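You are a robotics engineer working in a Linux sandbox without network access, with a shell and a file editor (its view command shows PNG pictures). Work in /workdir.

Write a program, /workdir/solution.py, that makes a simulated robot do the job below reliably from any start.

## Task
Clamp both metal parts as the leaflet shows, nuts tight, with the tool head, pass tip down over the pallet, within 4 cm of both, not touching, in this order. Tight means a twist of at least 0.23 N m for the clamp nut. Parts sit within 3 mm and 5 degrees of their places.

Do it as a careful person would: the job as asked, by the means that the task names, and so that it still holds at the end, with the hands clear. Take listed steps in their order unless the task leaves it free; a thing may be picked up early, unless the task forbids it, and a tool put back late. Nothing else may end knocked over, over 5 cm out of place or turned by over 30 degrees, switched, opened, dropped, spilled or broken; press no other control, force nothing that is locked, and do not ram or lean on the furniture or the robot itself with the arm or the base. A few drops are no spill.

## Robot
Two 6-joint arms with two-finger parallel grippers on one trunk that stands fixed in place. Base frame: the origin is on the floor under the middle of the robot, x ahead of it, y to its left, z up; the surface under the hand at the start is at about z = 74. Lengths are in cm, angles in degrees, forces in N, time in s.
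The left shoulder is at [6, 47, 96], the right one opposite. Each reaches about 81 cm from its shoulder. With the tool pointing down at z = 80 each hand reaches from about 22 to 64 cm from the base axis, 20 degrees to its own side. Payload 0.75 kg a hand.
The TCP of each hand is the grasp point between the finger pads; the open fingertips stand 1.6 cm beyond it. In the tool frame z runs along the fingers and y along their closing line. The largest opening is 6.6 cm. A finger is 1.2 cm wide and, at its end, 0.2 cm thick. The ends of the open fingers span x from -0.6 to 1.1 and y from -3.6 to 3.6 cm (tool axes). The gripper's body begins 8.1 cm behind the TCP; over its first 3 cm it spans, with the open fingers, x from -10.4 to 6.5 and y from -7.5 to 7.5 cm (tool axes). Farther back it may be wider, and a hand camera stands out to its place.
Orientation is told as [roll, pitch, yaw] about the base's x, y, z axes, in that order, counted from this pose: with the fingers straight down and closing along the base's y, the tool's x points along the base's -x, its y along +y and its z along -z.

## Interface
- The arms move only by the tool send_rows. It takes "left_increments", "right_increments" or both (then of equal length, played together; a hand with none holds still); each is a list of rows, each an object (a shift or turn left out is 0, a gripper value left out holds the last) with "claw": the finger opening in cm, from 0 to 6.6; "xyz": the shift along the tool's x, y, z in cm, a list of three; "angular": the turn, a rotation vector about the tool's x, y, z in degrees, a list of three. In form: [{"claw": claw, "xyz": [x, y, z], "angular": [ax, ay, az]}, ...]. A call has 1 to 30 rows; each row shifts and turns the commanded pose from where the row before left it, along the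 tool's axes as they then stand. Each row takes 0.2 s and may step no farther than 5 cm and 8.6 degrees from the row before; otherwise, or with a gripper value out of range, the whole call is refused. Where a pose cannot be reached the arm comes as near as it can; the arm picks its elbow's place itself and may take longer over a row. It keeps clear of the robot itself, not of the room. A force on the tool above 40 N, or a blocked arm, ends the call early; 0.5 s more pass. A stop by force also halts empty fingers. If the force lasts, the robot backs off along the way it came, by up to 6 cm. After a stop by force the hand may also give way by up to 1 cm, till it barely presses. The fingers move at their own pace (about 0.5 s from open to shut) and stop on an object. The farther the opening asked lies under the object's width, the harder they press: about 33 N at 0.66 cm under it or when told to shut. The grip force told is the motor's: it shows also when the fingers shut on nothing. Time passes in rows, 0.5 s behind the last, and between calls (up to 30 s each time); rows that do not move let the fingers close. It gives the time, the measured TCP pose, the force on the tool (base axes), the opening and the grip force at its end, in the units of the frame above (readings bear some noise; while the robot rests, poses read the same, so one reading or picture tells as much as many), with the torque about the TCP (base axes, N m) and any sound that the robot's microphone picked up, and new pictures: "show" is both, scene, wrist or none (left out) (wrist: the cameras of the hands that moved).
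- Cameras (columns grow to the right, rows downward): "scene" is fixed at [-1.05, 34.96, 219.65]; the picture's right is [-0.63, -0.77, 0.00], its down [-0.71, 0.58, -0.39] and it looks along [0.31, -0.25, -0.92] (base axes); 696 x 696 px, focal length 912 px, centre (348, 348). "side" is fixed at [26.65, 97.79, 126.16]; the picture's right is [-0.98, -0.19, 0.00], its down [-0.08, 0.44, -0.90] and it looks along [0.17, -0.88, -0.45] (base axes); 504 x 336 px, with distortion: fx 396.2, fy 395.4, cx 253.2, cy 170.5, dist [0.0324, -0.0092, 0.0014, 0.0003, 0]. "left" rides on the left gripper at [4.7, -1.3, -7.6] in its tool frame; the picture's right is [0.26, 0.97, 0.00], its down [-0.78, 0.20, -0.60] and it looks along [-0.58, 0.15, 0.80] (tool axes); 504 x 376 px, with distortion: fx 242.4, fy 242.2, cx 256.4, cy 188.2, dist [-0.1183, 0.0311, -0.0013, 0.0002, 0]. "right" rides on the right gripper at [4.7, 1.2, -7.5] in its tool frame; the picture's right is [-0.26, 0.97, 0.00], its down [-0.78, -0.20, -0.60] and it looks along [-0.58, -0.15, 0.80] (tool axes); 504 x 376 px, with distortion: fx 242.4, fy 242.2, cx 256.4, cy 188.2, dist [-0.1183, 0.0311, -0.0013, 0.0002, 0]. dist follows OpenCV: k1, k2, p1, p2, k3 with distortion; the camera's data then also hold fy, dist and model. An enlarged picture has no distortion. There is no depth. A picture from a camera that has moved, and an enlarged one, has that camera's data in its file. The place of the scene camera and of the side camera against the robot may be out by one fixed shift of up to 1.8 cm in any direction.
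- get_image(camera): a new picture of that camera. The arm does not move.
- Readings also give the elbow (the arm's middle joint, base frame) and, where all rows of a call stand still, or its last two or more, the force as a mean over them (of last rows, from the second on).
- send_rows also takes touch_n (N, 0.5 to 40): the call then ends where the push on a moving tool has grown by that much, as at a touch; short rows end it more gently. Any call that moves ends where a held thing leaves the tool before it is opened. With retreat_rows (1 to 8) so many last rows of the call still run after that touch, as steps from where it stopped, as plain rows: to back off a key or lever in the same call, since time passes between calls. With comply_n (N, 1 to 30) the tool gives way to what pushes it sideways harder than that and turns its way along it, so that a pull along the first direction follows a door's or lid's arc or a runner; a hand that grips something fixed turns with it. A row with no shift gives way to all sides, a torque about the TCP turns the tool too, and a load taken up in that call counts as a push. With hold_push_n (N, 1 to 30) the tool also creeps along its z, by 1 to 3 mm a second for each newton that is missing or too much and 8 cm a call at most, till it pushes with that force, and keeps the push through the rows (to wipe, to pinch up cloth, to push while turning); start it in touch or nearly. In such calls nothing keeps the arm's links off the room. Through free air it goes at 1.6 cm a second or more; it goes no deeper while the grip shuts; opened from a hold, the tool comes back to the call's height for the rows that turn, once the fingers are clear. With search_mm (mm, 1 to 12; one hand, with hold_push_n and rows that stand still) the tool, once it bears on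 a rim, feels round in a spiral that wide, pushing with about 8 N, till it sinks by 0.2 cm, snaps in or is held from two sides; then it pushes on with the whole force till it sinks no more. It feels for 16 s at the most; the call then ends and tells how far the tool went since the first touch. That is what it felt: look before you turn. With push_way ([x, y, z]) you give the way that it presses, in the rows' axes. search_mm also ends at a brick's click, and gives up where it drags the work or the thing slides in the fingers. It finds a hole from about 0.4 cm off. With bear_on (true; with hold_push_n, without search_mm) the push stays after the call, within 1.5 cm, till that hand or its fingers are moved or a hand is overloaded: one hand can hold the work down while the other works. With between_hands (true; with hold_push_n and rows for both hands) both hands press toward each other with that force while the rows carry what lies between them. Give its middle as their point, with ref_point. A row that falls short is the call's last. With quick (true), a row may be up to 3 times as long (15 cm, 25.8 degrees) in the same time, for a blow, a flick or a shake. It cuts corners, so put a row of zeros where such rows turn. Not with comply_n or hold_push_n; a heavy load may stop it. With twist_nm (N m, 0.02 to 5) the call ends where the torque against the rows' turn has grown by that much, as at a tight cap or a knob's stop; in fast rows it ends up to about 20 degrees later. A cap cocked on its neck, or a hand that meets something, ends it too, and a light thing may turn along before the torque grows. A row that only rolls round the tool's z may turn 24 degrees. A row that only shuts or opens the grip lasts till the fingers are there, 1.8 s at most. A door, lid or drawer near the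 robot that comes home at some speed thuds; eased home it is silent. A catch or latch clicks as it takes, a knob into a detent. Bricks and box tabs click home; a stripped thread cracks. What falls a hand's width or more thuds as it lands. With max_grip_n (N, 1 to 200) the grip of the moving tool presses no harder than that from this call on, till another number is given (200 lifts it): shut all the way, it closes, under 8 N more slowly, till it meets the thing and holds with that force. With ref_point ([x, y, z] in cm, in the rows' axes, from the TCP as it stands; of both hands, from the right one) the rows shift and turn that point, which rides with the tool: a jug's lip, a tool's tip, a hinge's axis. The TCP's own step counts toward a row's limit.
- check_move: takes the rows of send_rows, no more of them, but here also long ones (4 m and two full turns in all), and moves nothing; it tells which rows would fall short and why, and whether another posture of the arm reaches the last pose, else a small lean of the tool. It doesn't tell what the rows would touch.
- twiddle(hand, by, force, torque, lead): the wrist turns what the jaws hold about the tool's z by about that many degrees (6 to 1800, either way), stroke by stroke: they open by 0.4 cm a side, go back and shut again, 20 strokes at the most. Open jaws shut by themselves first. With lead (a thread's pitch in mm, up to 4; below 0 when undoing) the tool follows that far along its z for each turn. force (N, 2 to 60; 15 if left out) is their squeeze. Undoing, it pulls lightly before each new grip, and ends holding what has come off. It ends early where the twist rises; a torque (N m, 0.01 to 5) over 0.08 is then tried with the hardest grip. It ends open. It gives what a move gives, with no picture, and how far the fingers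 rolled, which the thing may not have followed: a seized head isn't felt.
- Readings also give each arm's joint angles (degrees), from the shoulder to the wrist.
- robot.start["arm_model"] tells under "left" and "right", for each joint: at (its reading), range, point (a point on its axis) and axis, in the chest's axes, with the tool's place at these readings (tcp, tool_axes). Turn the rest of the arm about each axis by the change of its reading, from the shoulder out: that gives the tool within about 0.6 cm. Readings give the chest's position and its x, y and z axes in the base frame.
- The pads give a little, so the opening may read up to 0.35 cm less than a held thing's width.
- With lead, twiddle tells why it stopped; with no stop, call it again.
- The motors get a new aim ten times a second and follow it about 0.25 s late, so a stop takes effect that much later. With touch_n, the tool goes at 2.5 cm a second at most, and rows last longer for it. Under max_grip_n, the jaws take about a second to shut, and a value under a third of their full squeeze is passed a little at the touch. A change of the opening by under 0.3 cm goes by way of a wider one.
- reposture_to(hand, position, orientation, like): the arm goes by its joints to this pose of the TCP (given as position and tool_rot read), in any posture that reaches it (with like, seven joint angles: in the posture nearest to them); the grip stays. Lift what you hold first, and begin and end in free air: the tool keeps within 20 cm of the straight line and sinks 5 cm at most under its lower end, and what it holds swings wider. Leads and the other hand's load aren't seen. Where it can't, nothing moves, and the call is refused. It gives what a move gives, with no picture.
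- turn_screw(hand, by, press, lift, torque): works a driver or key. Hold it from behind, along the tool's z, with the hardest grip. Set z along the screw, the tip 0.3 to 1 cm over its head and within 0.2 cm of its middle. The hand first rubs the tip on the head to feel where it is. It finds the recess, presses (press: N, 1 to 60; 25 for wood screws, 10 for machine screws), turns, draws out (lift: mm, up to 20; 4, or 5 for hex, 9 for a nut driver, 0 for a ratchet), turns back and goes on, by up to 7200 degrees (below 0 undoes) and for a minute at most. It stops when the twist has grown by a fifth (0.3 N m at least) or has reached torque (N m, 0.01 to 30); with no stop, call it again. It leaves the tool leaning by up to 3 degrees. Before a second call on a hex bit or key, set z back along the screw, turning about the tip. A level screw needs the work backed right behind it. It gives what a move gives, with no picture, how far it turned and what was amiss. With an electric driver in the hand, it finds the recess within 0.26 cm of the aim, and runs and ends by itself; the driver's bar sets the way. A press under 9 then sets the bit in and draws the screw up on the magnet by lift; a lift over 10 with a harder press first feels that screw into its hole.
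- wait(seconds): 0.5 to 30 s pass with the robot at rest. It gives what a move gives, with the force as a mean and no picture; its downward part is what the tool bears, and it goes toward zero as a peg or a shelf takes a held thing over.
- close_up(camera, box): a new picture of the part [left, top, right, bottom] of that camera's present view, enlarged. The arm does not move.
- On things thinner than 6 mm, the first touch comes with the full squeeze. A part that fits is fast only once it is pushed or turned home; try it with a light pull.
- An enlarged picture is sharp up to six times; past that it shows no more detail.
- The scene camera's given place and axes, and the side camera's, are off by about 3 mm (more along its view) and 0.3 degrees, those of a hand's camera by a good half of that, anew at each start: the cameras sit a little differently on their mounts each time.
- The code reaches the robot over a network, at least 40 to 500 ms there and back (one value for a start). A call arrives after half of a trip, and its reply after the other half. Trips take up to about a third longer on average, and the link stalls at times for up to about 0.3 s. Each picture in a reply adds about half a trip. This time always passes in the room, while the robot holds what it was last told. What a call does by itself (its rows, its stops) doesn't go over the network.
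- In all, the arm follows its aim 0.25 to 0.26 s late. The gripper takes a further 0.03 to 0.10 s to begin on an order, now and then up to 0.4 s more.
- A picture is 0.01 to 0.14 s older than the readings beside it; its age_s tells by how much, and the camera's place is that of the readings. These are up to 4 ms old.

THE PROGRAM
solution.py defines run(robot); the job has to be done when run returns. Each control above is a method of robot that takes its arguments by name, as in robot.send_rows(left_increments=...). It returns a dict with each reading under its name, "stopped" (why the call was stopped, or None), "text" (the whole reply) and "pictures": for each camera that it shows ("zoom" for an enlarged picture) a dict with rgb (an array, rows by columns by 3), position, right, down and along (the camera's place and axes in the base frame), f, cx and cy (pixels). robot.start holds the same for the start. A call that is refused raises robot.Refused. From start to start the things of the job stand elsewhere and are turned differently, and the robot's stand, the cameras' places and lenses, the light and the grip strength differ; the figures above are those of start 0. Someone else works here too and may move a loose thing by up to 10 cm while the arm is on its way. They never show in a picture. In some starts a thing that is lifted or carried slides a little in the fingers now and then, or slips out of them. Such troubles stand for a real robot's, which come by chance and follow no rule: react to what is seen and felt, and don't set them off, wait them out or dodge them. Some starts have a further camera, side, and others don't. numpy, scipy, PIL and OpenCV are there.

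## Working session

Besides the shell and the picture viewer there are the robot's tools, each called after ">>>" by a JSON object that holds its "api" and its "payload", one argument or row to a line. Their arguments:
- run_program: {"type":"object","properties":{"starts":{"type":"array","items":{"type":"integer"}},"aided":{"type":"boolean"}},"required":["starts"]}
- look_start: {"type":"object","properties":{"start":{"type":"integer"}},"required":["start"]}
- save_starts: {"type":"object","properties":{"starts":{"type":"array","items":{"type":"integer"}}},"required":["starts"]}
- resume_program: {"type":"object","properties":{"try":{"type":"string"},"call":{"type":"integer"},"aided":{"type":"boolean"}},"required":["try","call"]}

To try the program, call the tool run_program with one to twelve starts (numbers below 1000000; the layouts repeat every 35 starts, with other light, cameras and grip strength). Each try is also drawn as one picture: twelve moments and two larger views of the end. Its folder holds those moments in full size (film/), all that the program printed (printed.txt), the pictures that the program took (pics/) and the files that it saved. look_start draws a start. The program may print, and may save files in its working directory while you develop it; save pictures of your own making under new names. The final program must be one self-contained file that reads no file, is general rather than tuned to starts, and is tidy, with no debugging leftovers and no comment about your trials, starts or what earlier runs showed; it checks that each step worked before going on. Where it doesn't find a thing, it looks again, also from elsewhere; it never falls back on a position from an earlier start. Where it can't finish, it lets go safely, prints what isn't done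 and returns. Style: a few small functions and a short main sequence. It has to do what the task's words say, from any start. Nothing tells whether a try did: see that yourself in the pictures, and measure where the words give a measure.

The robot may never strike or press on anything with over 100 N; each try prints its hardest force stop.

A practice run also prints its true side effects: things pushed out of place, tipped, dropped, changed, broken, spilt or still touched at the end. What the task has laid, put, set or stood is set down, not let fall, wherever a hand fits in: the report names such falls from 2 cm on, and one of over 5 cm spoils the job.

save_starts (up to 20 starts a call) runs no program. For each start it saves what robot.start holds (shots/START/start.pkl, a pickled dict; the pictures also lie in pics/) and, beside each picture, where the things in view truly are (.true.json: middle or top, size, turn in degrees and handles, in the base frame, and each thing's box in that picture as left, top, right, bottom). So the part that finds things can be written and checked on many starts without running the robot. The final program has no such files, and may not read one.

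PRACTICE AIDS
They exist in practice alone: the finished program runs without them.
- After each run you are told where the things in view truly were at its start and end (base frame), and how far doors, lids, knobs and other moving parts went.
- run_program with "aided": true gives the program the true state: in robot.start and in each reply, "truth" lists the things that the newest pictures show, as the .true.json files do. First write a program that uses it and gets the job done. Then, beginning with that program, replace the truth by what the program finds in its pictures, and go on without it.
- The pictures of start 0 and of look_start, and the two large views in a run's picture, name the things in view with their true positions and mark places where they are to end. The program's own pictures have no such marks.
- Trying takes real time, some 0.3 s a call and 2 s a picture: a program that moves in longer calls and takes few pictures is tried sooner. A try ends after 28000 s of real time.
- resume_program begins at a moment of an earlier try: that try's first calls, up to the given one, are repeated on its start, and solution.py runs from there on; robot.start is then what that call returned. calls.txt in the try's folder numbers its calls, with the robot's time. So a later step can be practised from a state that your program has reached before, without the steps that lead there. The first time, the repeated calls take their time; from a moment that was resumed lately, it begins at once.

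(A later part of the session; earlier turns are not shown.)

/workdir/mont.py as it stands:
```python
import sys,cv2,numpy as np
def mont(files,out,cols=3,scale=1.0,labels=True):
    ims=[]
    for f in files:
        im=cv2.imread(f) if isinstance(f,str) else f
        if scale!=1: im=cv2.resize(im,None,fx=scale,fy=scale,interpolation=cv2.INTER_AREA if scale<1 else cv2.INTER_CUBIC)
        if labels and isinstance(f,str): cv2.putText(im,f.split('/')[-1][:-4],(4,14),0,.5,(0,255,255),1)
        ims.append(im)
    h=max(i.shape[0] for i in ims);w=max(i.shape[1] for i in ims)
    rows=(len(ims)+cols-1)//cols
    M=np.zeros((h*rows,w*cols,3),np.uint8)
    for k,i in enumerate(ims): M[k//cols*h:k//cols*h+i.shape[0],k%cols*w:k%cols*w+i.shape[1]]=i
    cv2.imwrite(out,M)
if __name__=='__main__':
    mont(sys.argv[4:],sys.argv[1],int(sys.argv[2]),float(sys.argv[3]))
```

View /workdir/view/a.png

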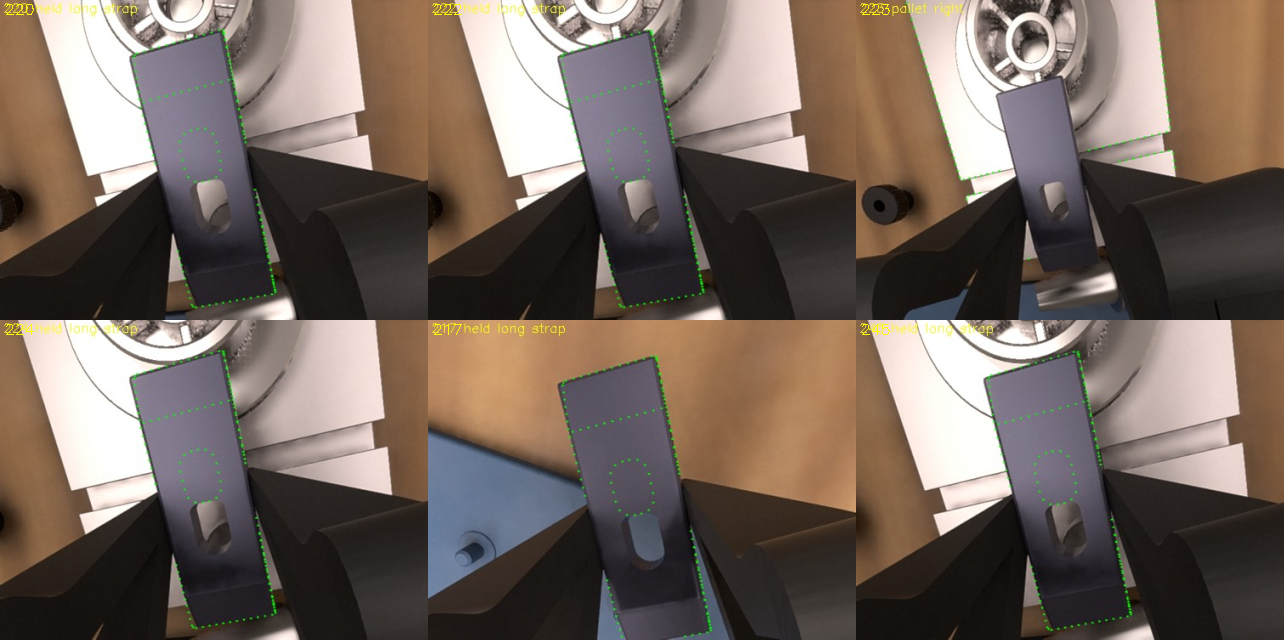

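```bash
cd /workdir; cat src/g_pallet.py; grep -h -B3 -A2 "PALLET MOVED" runs/014_start{18,2}/log.txt | cut -c1-140 | head -30; for s in 4 8 13 14; do grep -h -B2 -A3 "tool head is not where" runs/014_start$s/log.txt | cut -c1-140 | head -6; done
```

```text
# ---------------------------------------------------------------- finding the pallet and learning the hands

def fit_hand(arm):
    """Learn from a picture of the open fingers how the camera sits on the gripper."""
    shape = hand_shape(arm.width)
    view = arm.look(apply(arm.tool, [(0, -4.6, 1.6), (0, 4.6, 1.6), (2, 0, -1)]))
    view.camera, view.blockers = arm.mount, []
    best = max((fit(shape, moved_in_view(view, np.eye(4), pixels, False), [view], [0.3] * 3 + [0.05] * 3, view.eye,
                    (8, 8, 6, 6, 4, 3, 2, 2, 1.5)) for _, pixels in best_shifts(shape, np.eye(4), view, 24, 3)),
               key=lambda found: found.support)
    if best.support > 0.6:
        arm.mount = inverse(best.place) @ arm.mount
    return best.support > 0.6


def fit_roughly_known(shape, place, view, spread, reach, reaches=REACHES):
    """Fit a shape that may show up to reach pixels from where it is expected."""
    seen = view.edges(shape, place)[0]
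    if len(seen) < 12:
        return Fit(place, 0.0, 0)
    starts = [pixels for _, pixels in best_shifts(shape, place, view, reach, 2)] if reach else [np.zeros(2)]
    middle = pose(apply(place, seen.mean(0)))
    fits = [fit(shape, moved_in_view(view, middle, pixels) @ inverse(middle) @ place, [view], spread, spot(middle), reaches)
            for pixels in starts]
    best = max(fits, key=lambda found: found.support)
    best.pivot = spot(middle)
    return best


def find_pallet(view):
    """The pallet's pose as this view tells it, from its pale deck; None unless its edges agree."""
    grid = stack(np.arange(20, 60, 0.5)[:, None], np.arange(-45, 45, 0.5)[None], TABLE + DECK)
    pale, seen = view.chart(np.log(view.rgb[..., ::2].min(-1).astype(np.float32) + 10), grid)
    if seen.sum() < 2000:
        return None
    signs = seen * np.tanh((pale - np.percentile(pale[seen], 40) - 0.4) / 0.15)
    place = find_slabs(signs, grid, (38.4, 13), range(0, 180, 3))[0][1] @ shift(z=-DECK)
    worse, better = sorted((fit_roughly_known(PALLET, place @ turn(z=yaw), view, [1.5] * 3 + [3] * 3, 14)
                            for yaw in (0, 180)), key=lambda found: found.support)
    clear = better.support > max(0.6, worse.support + 0.05) and better.count > 250
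    return better.place if clear else None


def seek_pallet(view, place):
    """Fit the pallet where it may have been pushed or turned from a pose."""
    shifts = shift(*np.mgrid[-9:9.1:0.3, -9:9.1:0.3, :1].reshape(3, -1))
    starts = sorted((best_move(PALLET, place @ turn(z=yaw), view, shifts) for yaw in range(-14, 15, 2)),
                    key=lambda start: -start[0])
    return max((fit_roughly_known(PALLET, start, view, [1, 1, 0.5, 1, 1, 3], 8) for _, start in starts[:4]),
               key=lambda found: found.support)


def sight_pallet(bench, arm, held=None, points=None):
    """Look at the pallet, and learn how the hand truly lies or that the pallet has moved. False if it isn't seen."""
    view = arm.look(points, [blocker for blocker in bench.blockers(0.15) if blocker[0] is not PALLET]
                    + ([] if held is None else [(held.kind.shape, arm.tool @ held.grip, 0.25)]))
    spread, depth = arm.misreading.spread(arm.read), view.eye[2] - TABLE - DECK
    off, turned = spread[:3].max(), spread[3:].max()
    off += depth * np.radians(turned)
    found = fit_roughly_known(PALLET, bench.pallet, view, [2 * off] * 3 + [2 * turned] * 3,
                              min(48, max(8, 2.5 * off * view.f / depth)))
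    if found.support < 0.55 and points is None:
        found = max(found, seek_pallet(view, bench.pallet), key=lambda found: found.support)
    note('pallet', arm.side, found.support, found.count, spot(found.place) - spot(bench.pallet), turn_of(found.place @ inverse(bench.pallet)), view=view, items=[(PALLET, found.place)])
    if found.support < 0.55 or found.count < 60 or distance(found.place, bench.pallet) > 14:
        return False
    motion = found.place @ inverse(bench.pallet)
    if length((apply(motion, found.pivot) - found.pivot)[:2]) > 0.4 + 2 * off or abs(turn_of(motion)[2]) > 1 + 2 * turned:
        note('PALLET MOVED', off, turned)
        bench.move_pallet(found.place)
    arm.misreading.learn(arm.read, bench.pallet @ inverse(found.place) @ arm.tool, found.information, found.pivot)
    return True


def locate_pallet(bench):
    for arm, x in itertools.product(bench.arms, (42, 35, 50)):
        take_turn(bench, arm)
        goal = viewpoint(arm, (x, 0, TABLE + DECK), 38, bench.relief(), twist=-40 * arm.sign)
        if goal is None:
            continue
        travel(arm, goal, bench.relief())
        place = find_pallet(arm.look())
        if place is not None:
            bench.move_pallet(place)
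            return arm
    raise Failed('the pallet is not to be seen')


def learn_hand(bench, arm):
    """Show the pallet to the hand's camera from several sides."""
    take_turn(bench, arm)
    middle, along = apply(bench.pallet, (0, 0, DECK)), axis(bench.pallet, 0) * np.sign(axis(bench.pallet, 0)[1])
    hand_known, sightings = False, 0
    for out, reach, twist, lean in ((6, 34, -40, 0), (12, 28, 45, -10), (10, 26, -110, 10), (2, 26, -15, 30),
                                    (12, 22, 0, 0)):
        goal = viewpoint(arm, middle + out * arm.sign * along, reach, bench.relief(), twist * arm.sign, lean)
        if goal is not None:
            travel(arm, goal, bench.relief(), claw=OPEN)
            hand_known = hand_known or fit_hand(arm)
            sightings += hand_known and sight_pallet(bench, arm)
    if sightings < 2:
        raise Failed(f'the {arm.side} camera does not make out the pallet')
[195 264s] held dowel pin 0.66 0.66 74 [-0.07  0.00 -0.09] [-0.49 -0.19  0.39]  #107
[197 268s] held dowel pin 0.62 0.62 74 [ 0.01 -0.00 -0.00] [-0.03  0.09  0.03]  #108
[198 268s] pallet left 0.57 385 [ 0.48  1.53 -0.24] [ 1.01 -0.11  2.43] #109
[198 268s] PALLET MOVED 0.32 0.81
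[200 274s] held dowel pin 0.63 0.63 74 [ 0.01 -0.01 -0.04] [ 0.18 -0.48 -0.14]  #110
[201 274s] pallet left 0.79 144 [ 0.55 -0.28 -0.36] [-0.61 -0.60 -1.25] #111
--
[232 310s] held tread insert 0.67 0.67 244 [-0.05  0.01 -0.02] [ 0.47 -0.04 -0.06]  #121
[235 322s] held tread insert 0.70 0.48 246 [-0.01  0.00 -0.04] [ 0.11 -4.08  0.59] LOOSE #122
[236 322s] pallet left 0.82 71 [-0.58 -0.43  0.57] [-1.14  0.08 -2.25] #123
[236 322s] PALLET MOVED 0.34 0.51
[238 329s] held tread insert 0.64 0.64 250 [-0.01 -0.00 -0.00] [ 0.06 -2.33  0.13]  #124
[239 329s] pallet left 0.88 114 [ 0.08 -1.12  0.14] [ 0.52 -0.09 -0.54] #125
[239 329s] PALLET MOVED 0.14 0.26
[239 329s] lined [-0.18  1.28  2.12] [2.16 0.45 0.34]
[241 335s] held tread insert 0.68 0.68 252 [-0.01 -0.00  0.01] [-0.16 -0.42 -0.17]  #126
--
[844 1349s] lined [-0.20  0.14  2.02] [0.44 0.38 0.23]
[846 1351s] held tool head 0.67 0.67 127 [0.01 0.00 0.00] [0.01 0.08 0.01]  #304
[847 1351s] pallet right 0.77 66 [ 0.06 -1.06  0.04] [-0.09  0.02  0.02] #305
[847 1351s] PALLET MOVED 0.30 0.35
[847 1351s] lined [-0.01  1.29  1.33] [ 0.52 -0.02  0.05]
[847 1351s]   low [-0.01  1.29  1.33] -0.01
--
[889 1433s] held tool head 0.63 0.63 123 [ 0.04  0.01 -0.04] [0.09 0.06 0.15]  #313
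[892 1446s] held tool head 0.60 0.60 147 [ 0.04 -0.06  0.13] [0.05 0.54 0.17]  #314
[893 1446s] pallet right 0.80 177 [-0.07  1.36  0.31] [ 0.45  1.13 -0.13] #315
[893 1446s] PALLET MOVED 0.40 0.49
[895 1448s] held tool head 0.60 0.60 147 [ 0.00 -0.01  0.01] [0.05 0.11 0.10]  #316
[896 1448s] pallet right 0.83 107 [0.05 0.03 0.04] [-0.29 -0.23  0.02] #317
[956 1500s] PLAN tool head [21.96 30.74 76.24] 0.03 9.68 left 16.14 None
[958 1506s] thing tool head 0.15 226 [ 0.51 -0.49  0.32] [-1.33 -1.39  1.47] #294
[958 1506s] TROUBLE the tool head is not where it was
[960 1508s] survey [21.96 30.74 74.00] 0.86 #295
[960 1508s] PLAN tool head [29.89 22.28 76.14] 0.86 7.06 left 22.00 None
[962 1517s] thing tool head 0.70 188 [-0.24  0.41  0.14] [ 2.23  2.37 -0.30] #296
[830 1367s] PLAN tool head [ 53.35 -22.03  76.69] 1.06 5.37 right 13.79 None
[832 1370s] thing tool head 0.27 176 [-0.69  1.75 -0.90] [-3.06  2.75  1.57] #304
[832 1370s] TROUBLE the tool head is not where it was
[834 1372s] survey [ 53.35 -22.03  74.00] 1.03 #305
[834 1372s] PLAN tool head [ 53.87 -19.31  76.07] 1.03 7.19 right 21.20 None
[836 1376s] thing tool head 0.67 188 [-0.05  0.10 -0.19] [-0.28  0.32  0.03] #306
[1028 1718s] PLAN tool head [ 54.67 -33.31  77.19] 0.96 6.01 right 24.97 None
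[1030 1723s] thing tool head 0.17 174 [1.46 1.46 0.03] [-0.15 -0.50  6.07] #369
[1030 1723s] TROUBLE the tool head is not where it was
[1032 1726s] survey [ 54.67 -33.31  74.00] 0.90 #370
[1032 1726s] PLAN tool head [ 56.26 -36.67  76.83] 0.90 4.26 right 19.22 None
[1034 1730s] thing tool head 0.66 186 [0.15 0.27 0.04] [ 0.39 -1.03  0.40] #371
[990 1664s] PLAN tool head [ 50.50 -14.06  76.88] 1.04 8.02 right 15.99 None
[992 1672s] thing tool head 0.12 181 [ 0.03 -2.41 -0.31] [-4.83  6.39 -9.00] #340
[992 1672s] TROUBLE the tool head is not where it was
[994 1675s] survey [ 50.50 -14.06  74.00] 0.92 #341
[994 1675s] PLAN tool head [ 49.83 -11.07  76.13] 0.92 33.91 right 24.65 None
[996 1680s] thing tool head 0.65 191 [-0.12 -0.01 -0.19] [-0.10  1.49  0.53] #342
```

```bash
cd /workdir; cat src/d_view.py
```

```text
# ---------------------------------------------------------------- pictures and fitting

class View:
    """A picture without distortion, where its camera stood, and the things that stood in the way."""

    def __init__(self, picture, camera, blockers=()):
        self.camera, self.blockers = camera, list(blockers)
        self.f, self.centre = picture['f'], np.array([picture['cx'], picture['cy']]) - 0.5
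        self.rgb = picture['rgb']
        self.size = np.array(self.rgb.shape[1::-1])
        light = np.log(self.rgb.astype(np.float32) + 14)
        red, green, blue = cv2.split(light)
        self.tones = cv2.GaussianBlur(cv2.merge([(red + green + blue) / 3, red - blue, green - (red + blue) / 2]),
                                      (0, 0), 0.7)

    @property
    def eye(self):
        return self.camera[:3, 3]

    def within(self, frame):
        """The same view, with all its poses told in this frame."""
        view, back = copy.copy(self), inverse(frame)
        view.camera = back @ self.camera
        view.blockers = [(shape, back @ place, margin) for shape, place, margin in self.blockers]
        return view

    def unblocked(self):
        view = copy.copy(self)
        view.blockers = []
        return view

    def scaled(self, factor):
        view = copy.copy(self)
        view.f, view.centre = self.f * factor, (self.centre + 0.5) * factor - 0.5
        view.size = np.ceil(self.size * factor).astype(int)
        return view

    def centred(self, point, size):
        """The same camera with a square picture of about this size round a point."""
        view = copy.copy(self)
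        view.size = np.full(2, int(size) // 2 * 2 + 1)
        view.centre = self.centre - self.project(point) + view.size // 2
        return view

    def project(self, points):
        local = apply(inverse(self.camera), points)
        return self.centre + self.f * local[..., :2] / np.maximum(local[..., 2:], 1e-3)

    def on_level(self, pixels, z):
        """Where the rays through these pixels come down to the height z."""
        flat = (np.asarray(pixels, float) - self.centre) / self.f
        rays = np.concatenate([flat, np.ones_like(flat[..., :1])], -1) @ self.camera[:3, :3].T
        return self.eye + rays * (z - self.eye[2]) / np.minimum(rays[..., 2:], -1e-3)

    def sample(self, image, pixels):
        grid = np.ascontiguousarray(pixels, np.float32).reshape(len(pixels), -1, 2)
        values = cv2.remap(image, grid, None, cv2.INTER_LINEAR, borderMode=cv2.BORDER_REPLICATE)
        return values.reshape(pixels.shape[:-1] + image.shape[2:])

    def sees(self, points):
        pixels = self.project(points)
        seen = ((pixels > 2) & (pixels < self.size - 3)).all(1)
        for shape, place, margin in self.blockers:
            back = inverse(place)
            seen[seen] = ~shape.hides(apply(back, points[seen]), apply(back, self.eye), margin)
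        return seen

    def outline(self, shape, place, mask=None):
        """A mask of the pixels that the shape covers: 2 on the tops of its solids, 1 on their sides."""
        mask = np.zeros(self.size[::-1], np.uint8) if mask is None else mask
        for points in sorted((apply(place, corners) for corners in shape.corners), key=lambda solid: solid[:, 2].max()):
            if ((points - self.eye) @ axis(self.camera, 2)).min() > 0.3:
                upper = points[points[:, 2] > points[:, 2].min() + 0.3 * np.ptp(points[:, 2])]
                for value, part in ((1, points), (2, upper)):
                    pixels = np.clip(self.project(part), -4000, 4000)
                    cv2.fillConvexPoly(mask, cv2.convexHull(np.round(pixels).astype(np.int32)), value)
        return mask

    def open_pixels(self, margin):
        """A mask of the pixels that nothing known stands before."""
        mask = np.zeros(self.size[::-1], np.uint8)
        for shape, place, _ in self.blockers:
            self.outline(shape, place, mask)
        return (cv2.dilate(mask, np.ones((2 * margin + 1,) * 2)) == 0).astype(np.uint8)

    def chart(self, image, grid):
        """The image's values at a grid of points, and which of them it shows."""
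        pixels = self.project(grid)
        inside = ((pixels > 1) & (pixels < self.size - 2)).all(-1)
        return self.sample(image, pixels), inside & (self.sample(self.open_pixels(6), pixels) > 0)

    def edges(self, shape, place):
        """The shape's edge points that show here: in the shape's frame, as pixels, and their normals."""
        points, tangents = shape.edges(apply(inverse(place), self.eye))
        seen = self.sees(apply(place, points))
        points, tangents = points[seen], tangents[seen]
        pixels = self.project(apply(place, points))
        along = unit(self.project(apply(place, points + 0.01 * tangents)) - pixels)
        return points, pixels, along[:, ::-1] * (1, -1)

    def steps(self, pixels, normals, reach):
        """How clearly an edge lies across each normal, at whole pixels from -reach to reach along it."""
        offsets = np.arange(-reach - 1, reach + 2)[None, :, None]
        line = pixels[:, None] + offsets * normals[:, None]
        side = (normals[:, ::-1] * (1.2, -1.2))[:, None]
        left, middle, right = (self.sample(self.tones, line + k * side) for k in (-1, 0, 1))
        mean = (left + middle + right) / 3
        across = np.linalg.norm(mean[:, 2:] - mean[:, :-2], axis=2) / 2
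        lengthwise = np.linalg.norm((right - left)[:, 1:-1], axis=2) / 2.4
        return across * across ** 2 / (across ** 2 + 2 * lengthwise ** 2 + 1e-9)

    def nearest_edges(self, pixels, normals, reach):
        """For each normal: the offset of the likeliest edge on it, and how clear that edge is (0 to 1)."""
        steps = self.steps(pixels, normals, int(reach) + 2)
        before, here, after = steps[:, :-2], steps[:, 1:-1], steps[:, 2:]
        offsets = np.arange(here.shape[1]) - here.shape[1] // 2
        offsets = offsets + 0.5 * (after - before) / np.maximum(2 * here - before - after, 1e-6)
        clear = np.where((here >= before) & (here > after), here ** 2 / (here ** 2 + FAINT ** 2), 0)
        best = np.argmax(clear * here ** 0.3 * np.exp(-(offsets / reach) ** 2), axis=1)
        rows = np.arange(len(best))
        return np.clip(offsets[rows, best], -reach - 2, reach + 2), clear[rows, best]


FAINT = 0.025
REACHES, WIDE_REACHES = (8, 6, 4, 3, 2, 2, 1.5, 1.5), (16, 12, 9, 7, 5, 4, 3, 2.5, 2, 2)


def camera_of(picture):
    axes = np.column_stack([picture['right'], picture['down'], picture['along']])
    return pose(picture['position'], Rotation.from_matrix(axes).as_matrix())


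@dataclass
class Fit:
    """A shape's fitted pose, the share of its edge points that found an edge, and their number."""
    place: np.ndarray
    support: float
    count: int
    information: np.ndarray = None
    pivot: np.ndarray = None


def fit(shape, place, views, spread, pivot=None, reaches=REACHES):
    """Move the shape till its edges lie on those in the views.

    spread tells how far it may be off: three shifts and three turns about the pivot, in base axes.
    """
    pivot = place[:3, 3] if pivot is None else pivot
    prior = np.diag(1 / np.asarray(spread, float) ** 2)
    motion, information = np.zeros(6), np.zeros((6, 6))
    for reach in reaches:
        moved = about(pivot, motion) @ place
        rows = [edge_rows(shape, moved, view, pivot + motion[:3], reach) for view in views]
        slopes, offsets, clear = (np.concatenate(part) for part in zip(*rows))
        if len(offsets) < 6:
            return Fit(place, 0.0, len(offsets), information)
        step = np.zeros(6)
        trust = min(1.0, 60 / len(offsets)) / (0.25 * reach) ** 2
        for _ in range(4):
            weights = trust * clear / (1 + ((offsets - slopes @ step) / (0.5 * reach)) ** 2) ** 2
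            information = (slopes.T * weights) @ slopes
            step = np.linalg.solve(information + prior, slopes.T @ (weights * offsets) - prior @ motion)
        motion += step
    support = np.mean(clear * np.exp(-((offsets - slopes @ step) / 1.2) ** 2))
    return Fit(about(pivot, motion) @ place, support, len(offsets), information)


def edge_rows(shape, place, view, pivot, reach):
    """For each edge point: how a motion shifts it along its normal, how far off its edge is, and how clear."""
    points, pixels, normals = view.edges(shape, place)
    if not len(points):
        return np.zeros((0, 6)), np.zeros(0), np.zeros(0)
    points = apply(place, points)
    depth = (points - view.eye) @ view.camera[:3, 2]
    slant = -(normals * (pixels - view.centre)).sum(1) / view.f
    pull = np.c_[normals, slant] @ view.camera[:3, :3].T * (view.f / depth)[:, None]
    return (np.c_[pull, np.radians(np.cross(points - pivot, pull))], *view.nearest_edges(pixels, normals, reach))


def edge_scores(view, spots, normals, stride):
    """How well edges with these normals lie on the picture's, for each column of spots, to within stride pixels."""
    smooth = cv2.GaussianBlur(view.tones, (0, 0), 0.7 * stride)
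    gx, gy = (view.sample(cv2.Sobel(smooth, cv2.CV_32F, *order, scale=stride / 8), spots) for order in ((1, 0), (0, 1)))
    across = ((gx * normals[:, None, :1] + gy * normals[:, None, 1:]) ** 2).sum(2)
    total = (gx ** 2 + gy ** 2).sum(2)
    return ((2 * across - total) / (total + (1.5 * FAINT) ** 2)).mean(0)


def some_edges(shape, place, view):
    edges = view.edges(shape, place)
    return [part[::max(1, len(part) // 200)] for part in edges]


def best_shifts(shape, place, view, reach, count=1):
    """The shifts in the picture, up to reach pixels, that lay the shape's edges best on the picture's."""
    _, pixels, normals = some_edges(shape, place, view)
    if len(pixels) < 6:
        return []
    stride = max(1.0, reach / 16)
    line = np.arange(-reach, reach + 0.1, stride)
    shifts = np.stack(np.meshgrid(line, line), -1).reshape(-1, 2)
    score = edge_scores(view, pixels[:, None] + shifts, normals, stride).reshape(len(line), -1).astype(np.float32)
    peaks = np.flatnonzero(score == cv2.dilate(score, np.ones((5, 5))))
    return [(score.flat[k], shifts[k]) for k in peaks[np.argsort(-score.flat[peaks])][:count]]


def best_move(shape, place, view, moves):
    """The score and the pose after that one of the moves which lays the shape's edges best on the picture's."""
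    points, _, normals = some_edges(shape, place, view)
    if len(points) < 6:
        return -1, place
    scores = edge_scores(view, view.project(np.swapaxes(apply(moves @ place, points), 0, 1)), normals, 5)
    return scores.max(), moves[scores.argmax()] @ place


def moved_in_view(view, place, pixels, level=True):
    """The pose moved so that it shows shifted by these pixels: along its level, or else across the view."""
    there = view.project(spot(place)) + pixels
    if level:
        return pose(view.on_level(there, place[2, 3]), place[:3, :3])
    depth = (spot(place) - view.eye) @ axis(view.camera, 2)
    return pose(view.camera[:3, :2] @ pixels * depth / view.f) @ place


def find_slabs(signs, grid, size, yaws):
    """Where a rectangle of this size lies best on the pluses of a chart, with minuses round it. Best first."""
    step = grid[1, 0, 0] - grid[0, 0, 0]
    line = np.arange(-24, 24.01, step)
    found = []
    for yaw in yaws:
        local = np.abs(apply(turn(z=-yaw), stack(line[:, None], line[None], 0)))[..., :2]
        outside = np.max(local - np.array(size) / 2, -1)
        kernel = np.select([outside < 0, outside < 3], [1, -1]).astype(np.float32)
        score = cv2.filter2D(signs.astype(np.float32), -1, kernel, borderType=cv2.BORDER_CONSTANT)
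        best = np.unravel_index(score.argmax(), score.shape)
        found.append((score[best] / np.abs(kernel).sum(), pose(grid[best]) @ turn(z=yaw)))
    return sorted(found, key=lambda item: -item[0])
```

```bash
cd /workdir; ls runs/014_start18 | head -20; grep " pallet \(left\|right\)" runs/014_start18/log.txt | sed -n '9,34p' | cut -c1-110; python3 mont.py view/a.png 3 0.85 runs/014_start18/dbg/{109,111,123,125}.jpg runs/014_start2/dbg/{305,315}.jpg
```

```text
calls.pkl
calls.txt
dbg
film
film.png
log.txt
pics
printed.txt
solution.py
state
[35 60s] pallet right 0.87 556 [-0.30  0.14 -0.04] [0.48 0.38 0.22] #14
[37 65s] pallet right 0.85 338 [ 0.16 -0.13 -0.01] [-0.29 -0.04 -0.07] #15
[161 218s] pallet left 0.73 210 [0.11 0.01 0.18] [-0.14 -0.02 -0.01] #95
[164 220s] pallet left 0.80 96 [-0.06  0.00 -0.02] [-0.13  0.03 -0.19] #97
[167 222s] pallet left 0.82 91 [ 0.02  0.01 -0.02] [-0.00 -0.15 -0.08] #99
[183 240s] pallet left 0.84 165 [ 0.04 -0.03 -0.03] [0.02 0.03 0.18] #101
[198 268s] pallet left 0.57 385 [ 0.48  1.53 -0.24] [ 1.01 -0.11  2.43] #109
[201 274s] pallet left 0.79 144 [ 0.55 -0.28 -0.36] [-0.61 -0.60 -1.25] #111
[204 276s] pallet left 0.78 108 [ 0.13  0.00 -0.10] [-0.10 -0.16 -0.18] #113
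[219 292s] pallet left 0.85 164 [-0.04 -0.11 -0.07] [-0.07  0.06 -0.14] #115
[236 322s] pallet left 0.82 71 [-0.58 -0.43  0.57] [-1.14  0.08 -2.25] #123
[239 329s] pallet left 0.88 114 [ 0.08 -1.12  0.14] [ 0.52 -0.09 -0.54] #125
[242 335s] pallet left 0.83 150 [ 0.08 -0.01  0.03] [-0.04 -0.06 -0.10] #127
[260 355s] pallet left 0.84 236 [0.04 0.00 0.02] [-0.39  0.12  0.22] #129
[301 428s] pallet right 0.89 180 [-0.00  0.01 -0.04] [ 0.13 -0.06  0.26] #143
[304 431s] pallet right 0.87 148 [-0.01 -0.01  0.00] [0.06 0.02 0.05] #145
[307 433s] pallet right 0.88 151 [ 0.01 -0.01 -0.02] [ 0.02  0.00 -0.01] #147
[322 449s] pallet right 0.89 248 [-0.08  0.03  0.02] [-0.04  0.05  0.12] #149
[338 475s] pallet left 0.83 174 [-0.43  0.04 -0.07] [ 0.08 -0.11  0.48] #157
[341 478s] pallet left 0.75 144 [ 0.01  0.05 -0.00] [0.02 0.11 0.14] #159
[344 480s] pallet left 0.75 142 [-0.01 -0.01  0.02] [-0.08 -0.03  0.00] #161
[361 498s] pallet left 0.83 160 [-0.00 -0.06  0.04] [-0.02  0.04 -0.00] #163
[402 561s] pallet right 0.85 253 [ 0.12 -0.03  0.01] [-0.04 -0.31  0.08] #177
[405 564s] pallet right 0.93 76 [ 0.06 -0.03 -0.02] [ 0.08 -0.24 -0.07] #179
[408 566s] pallet right 0.93 74 [0.02 0.02 0.03] [ 0.09 -0.06  0.00] #181
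[426 585s] pallet right 0.83 138 [-0.00  0.01  0.00] [ 0.01 -0.01  0.07] #183
```

View /workdir/view/a.png

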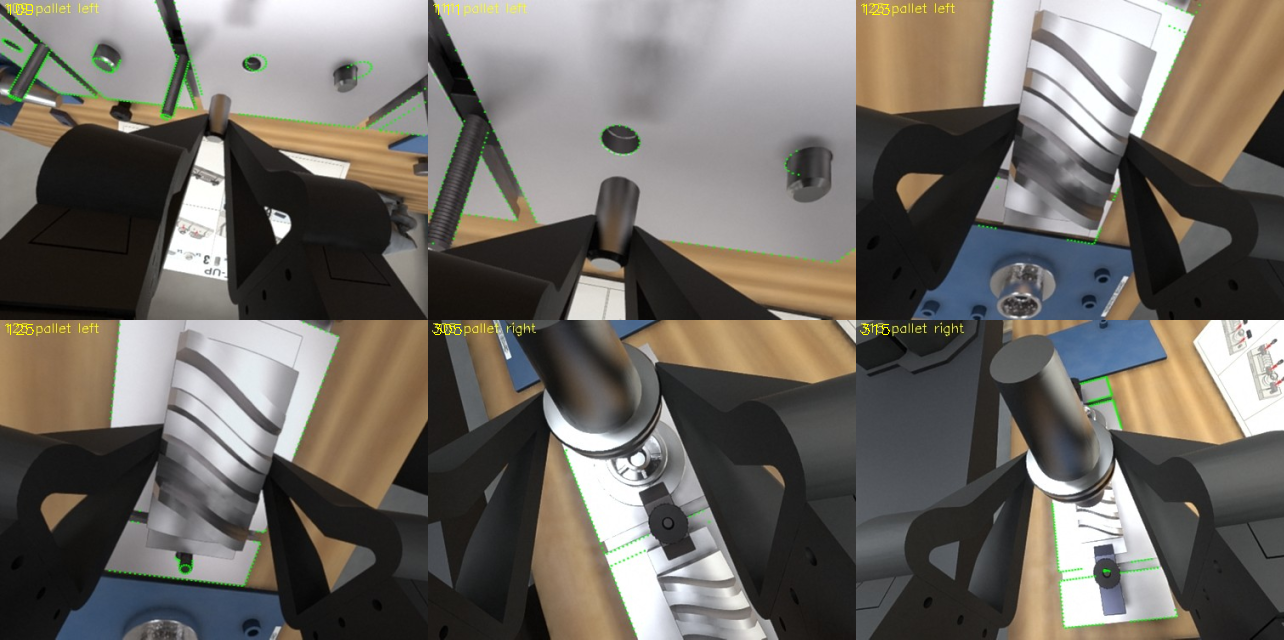

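```bash
cd /workdir; ls; wc -l src/*.py exp/main.py solution.py
```

```text
build.py
cmp.py
dev.py
ed.py
exp
mock.py
mont.py
pics
runs
shots
solution.py
src
start0
stops.py
view
   111 src/a_geometry.py
    78 src/a_z_note.py
    78 src/b_shape.py
   124 src/c_models.py
   239 src/d_view.py
   299 src/e_arm.py
   260 src/f_bench.py
   104 src/g_pallet.py
   112 src/h_kinds.py
   121 src/i_plan.py
   288 src/j_survey.py
   420 src/k_handle.py
    91 src/m_job.py
    32 exp/main.py
  2359 solution.py
  4716 total
```

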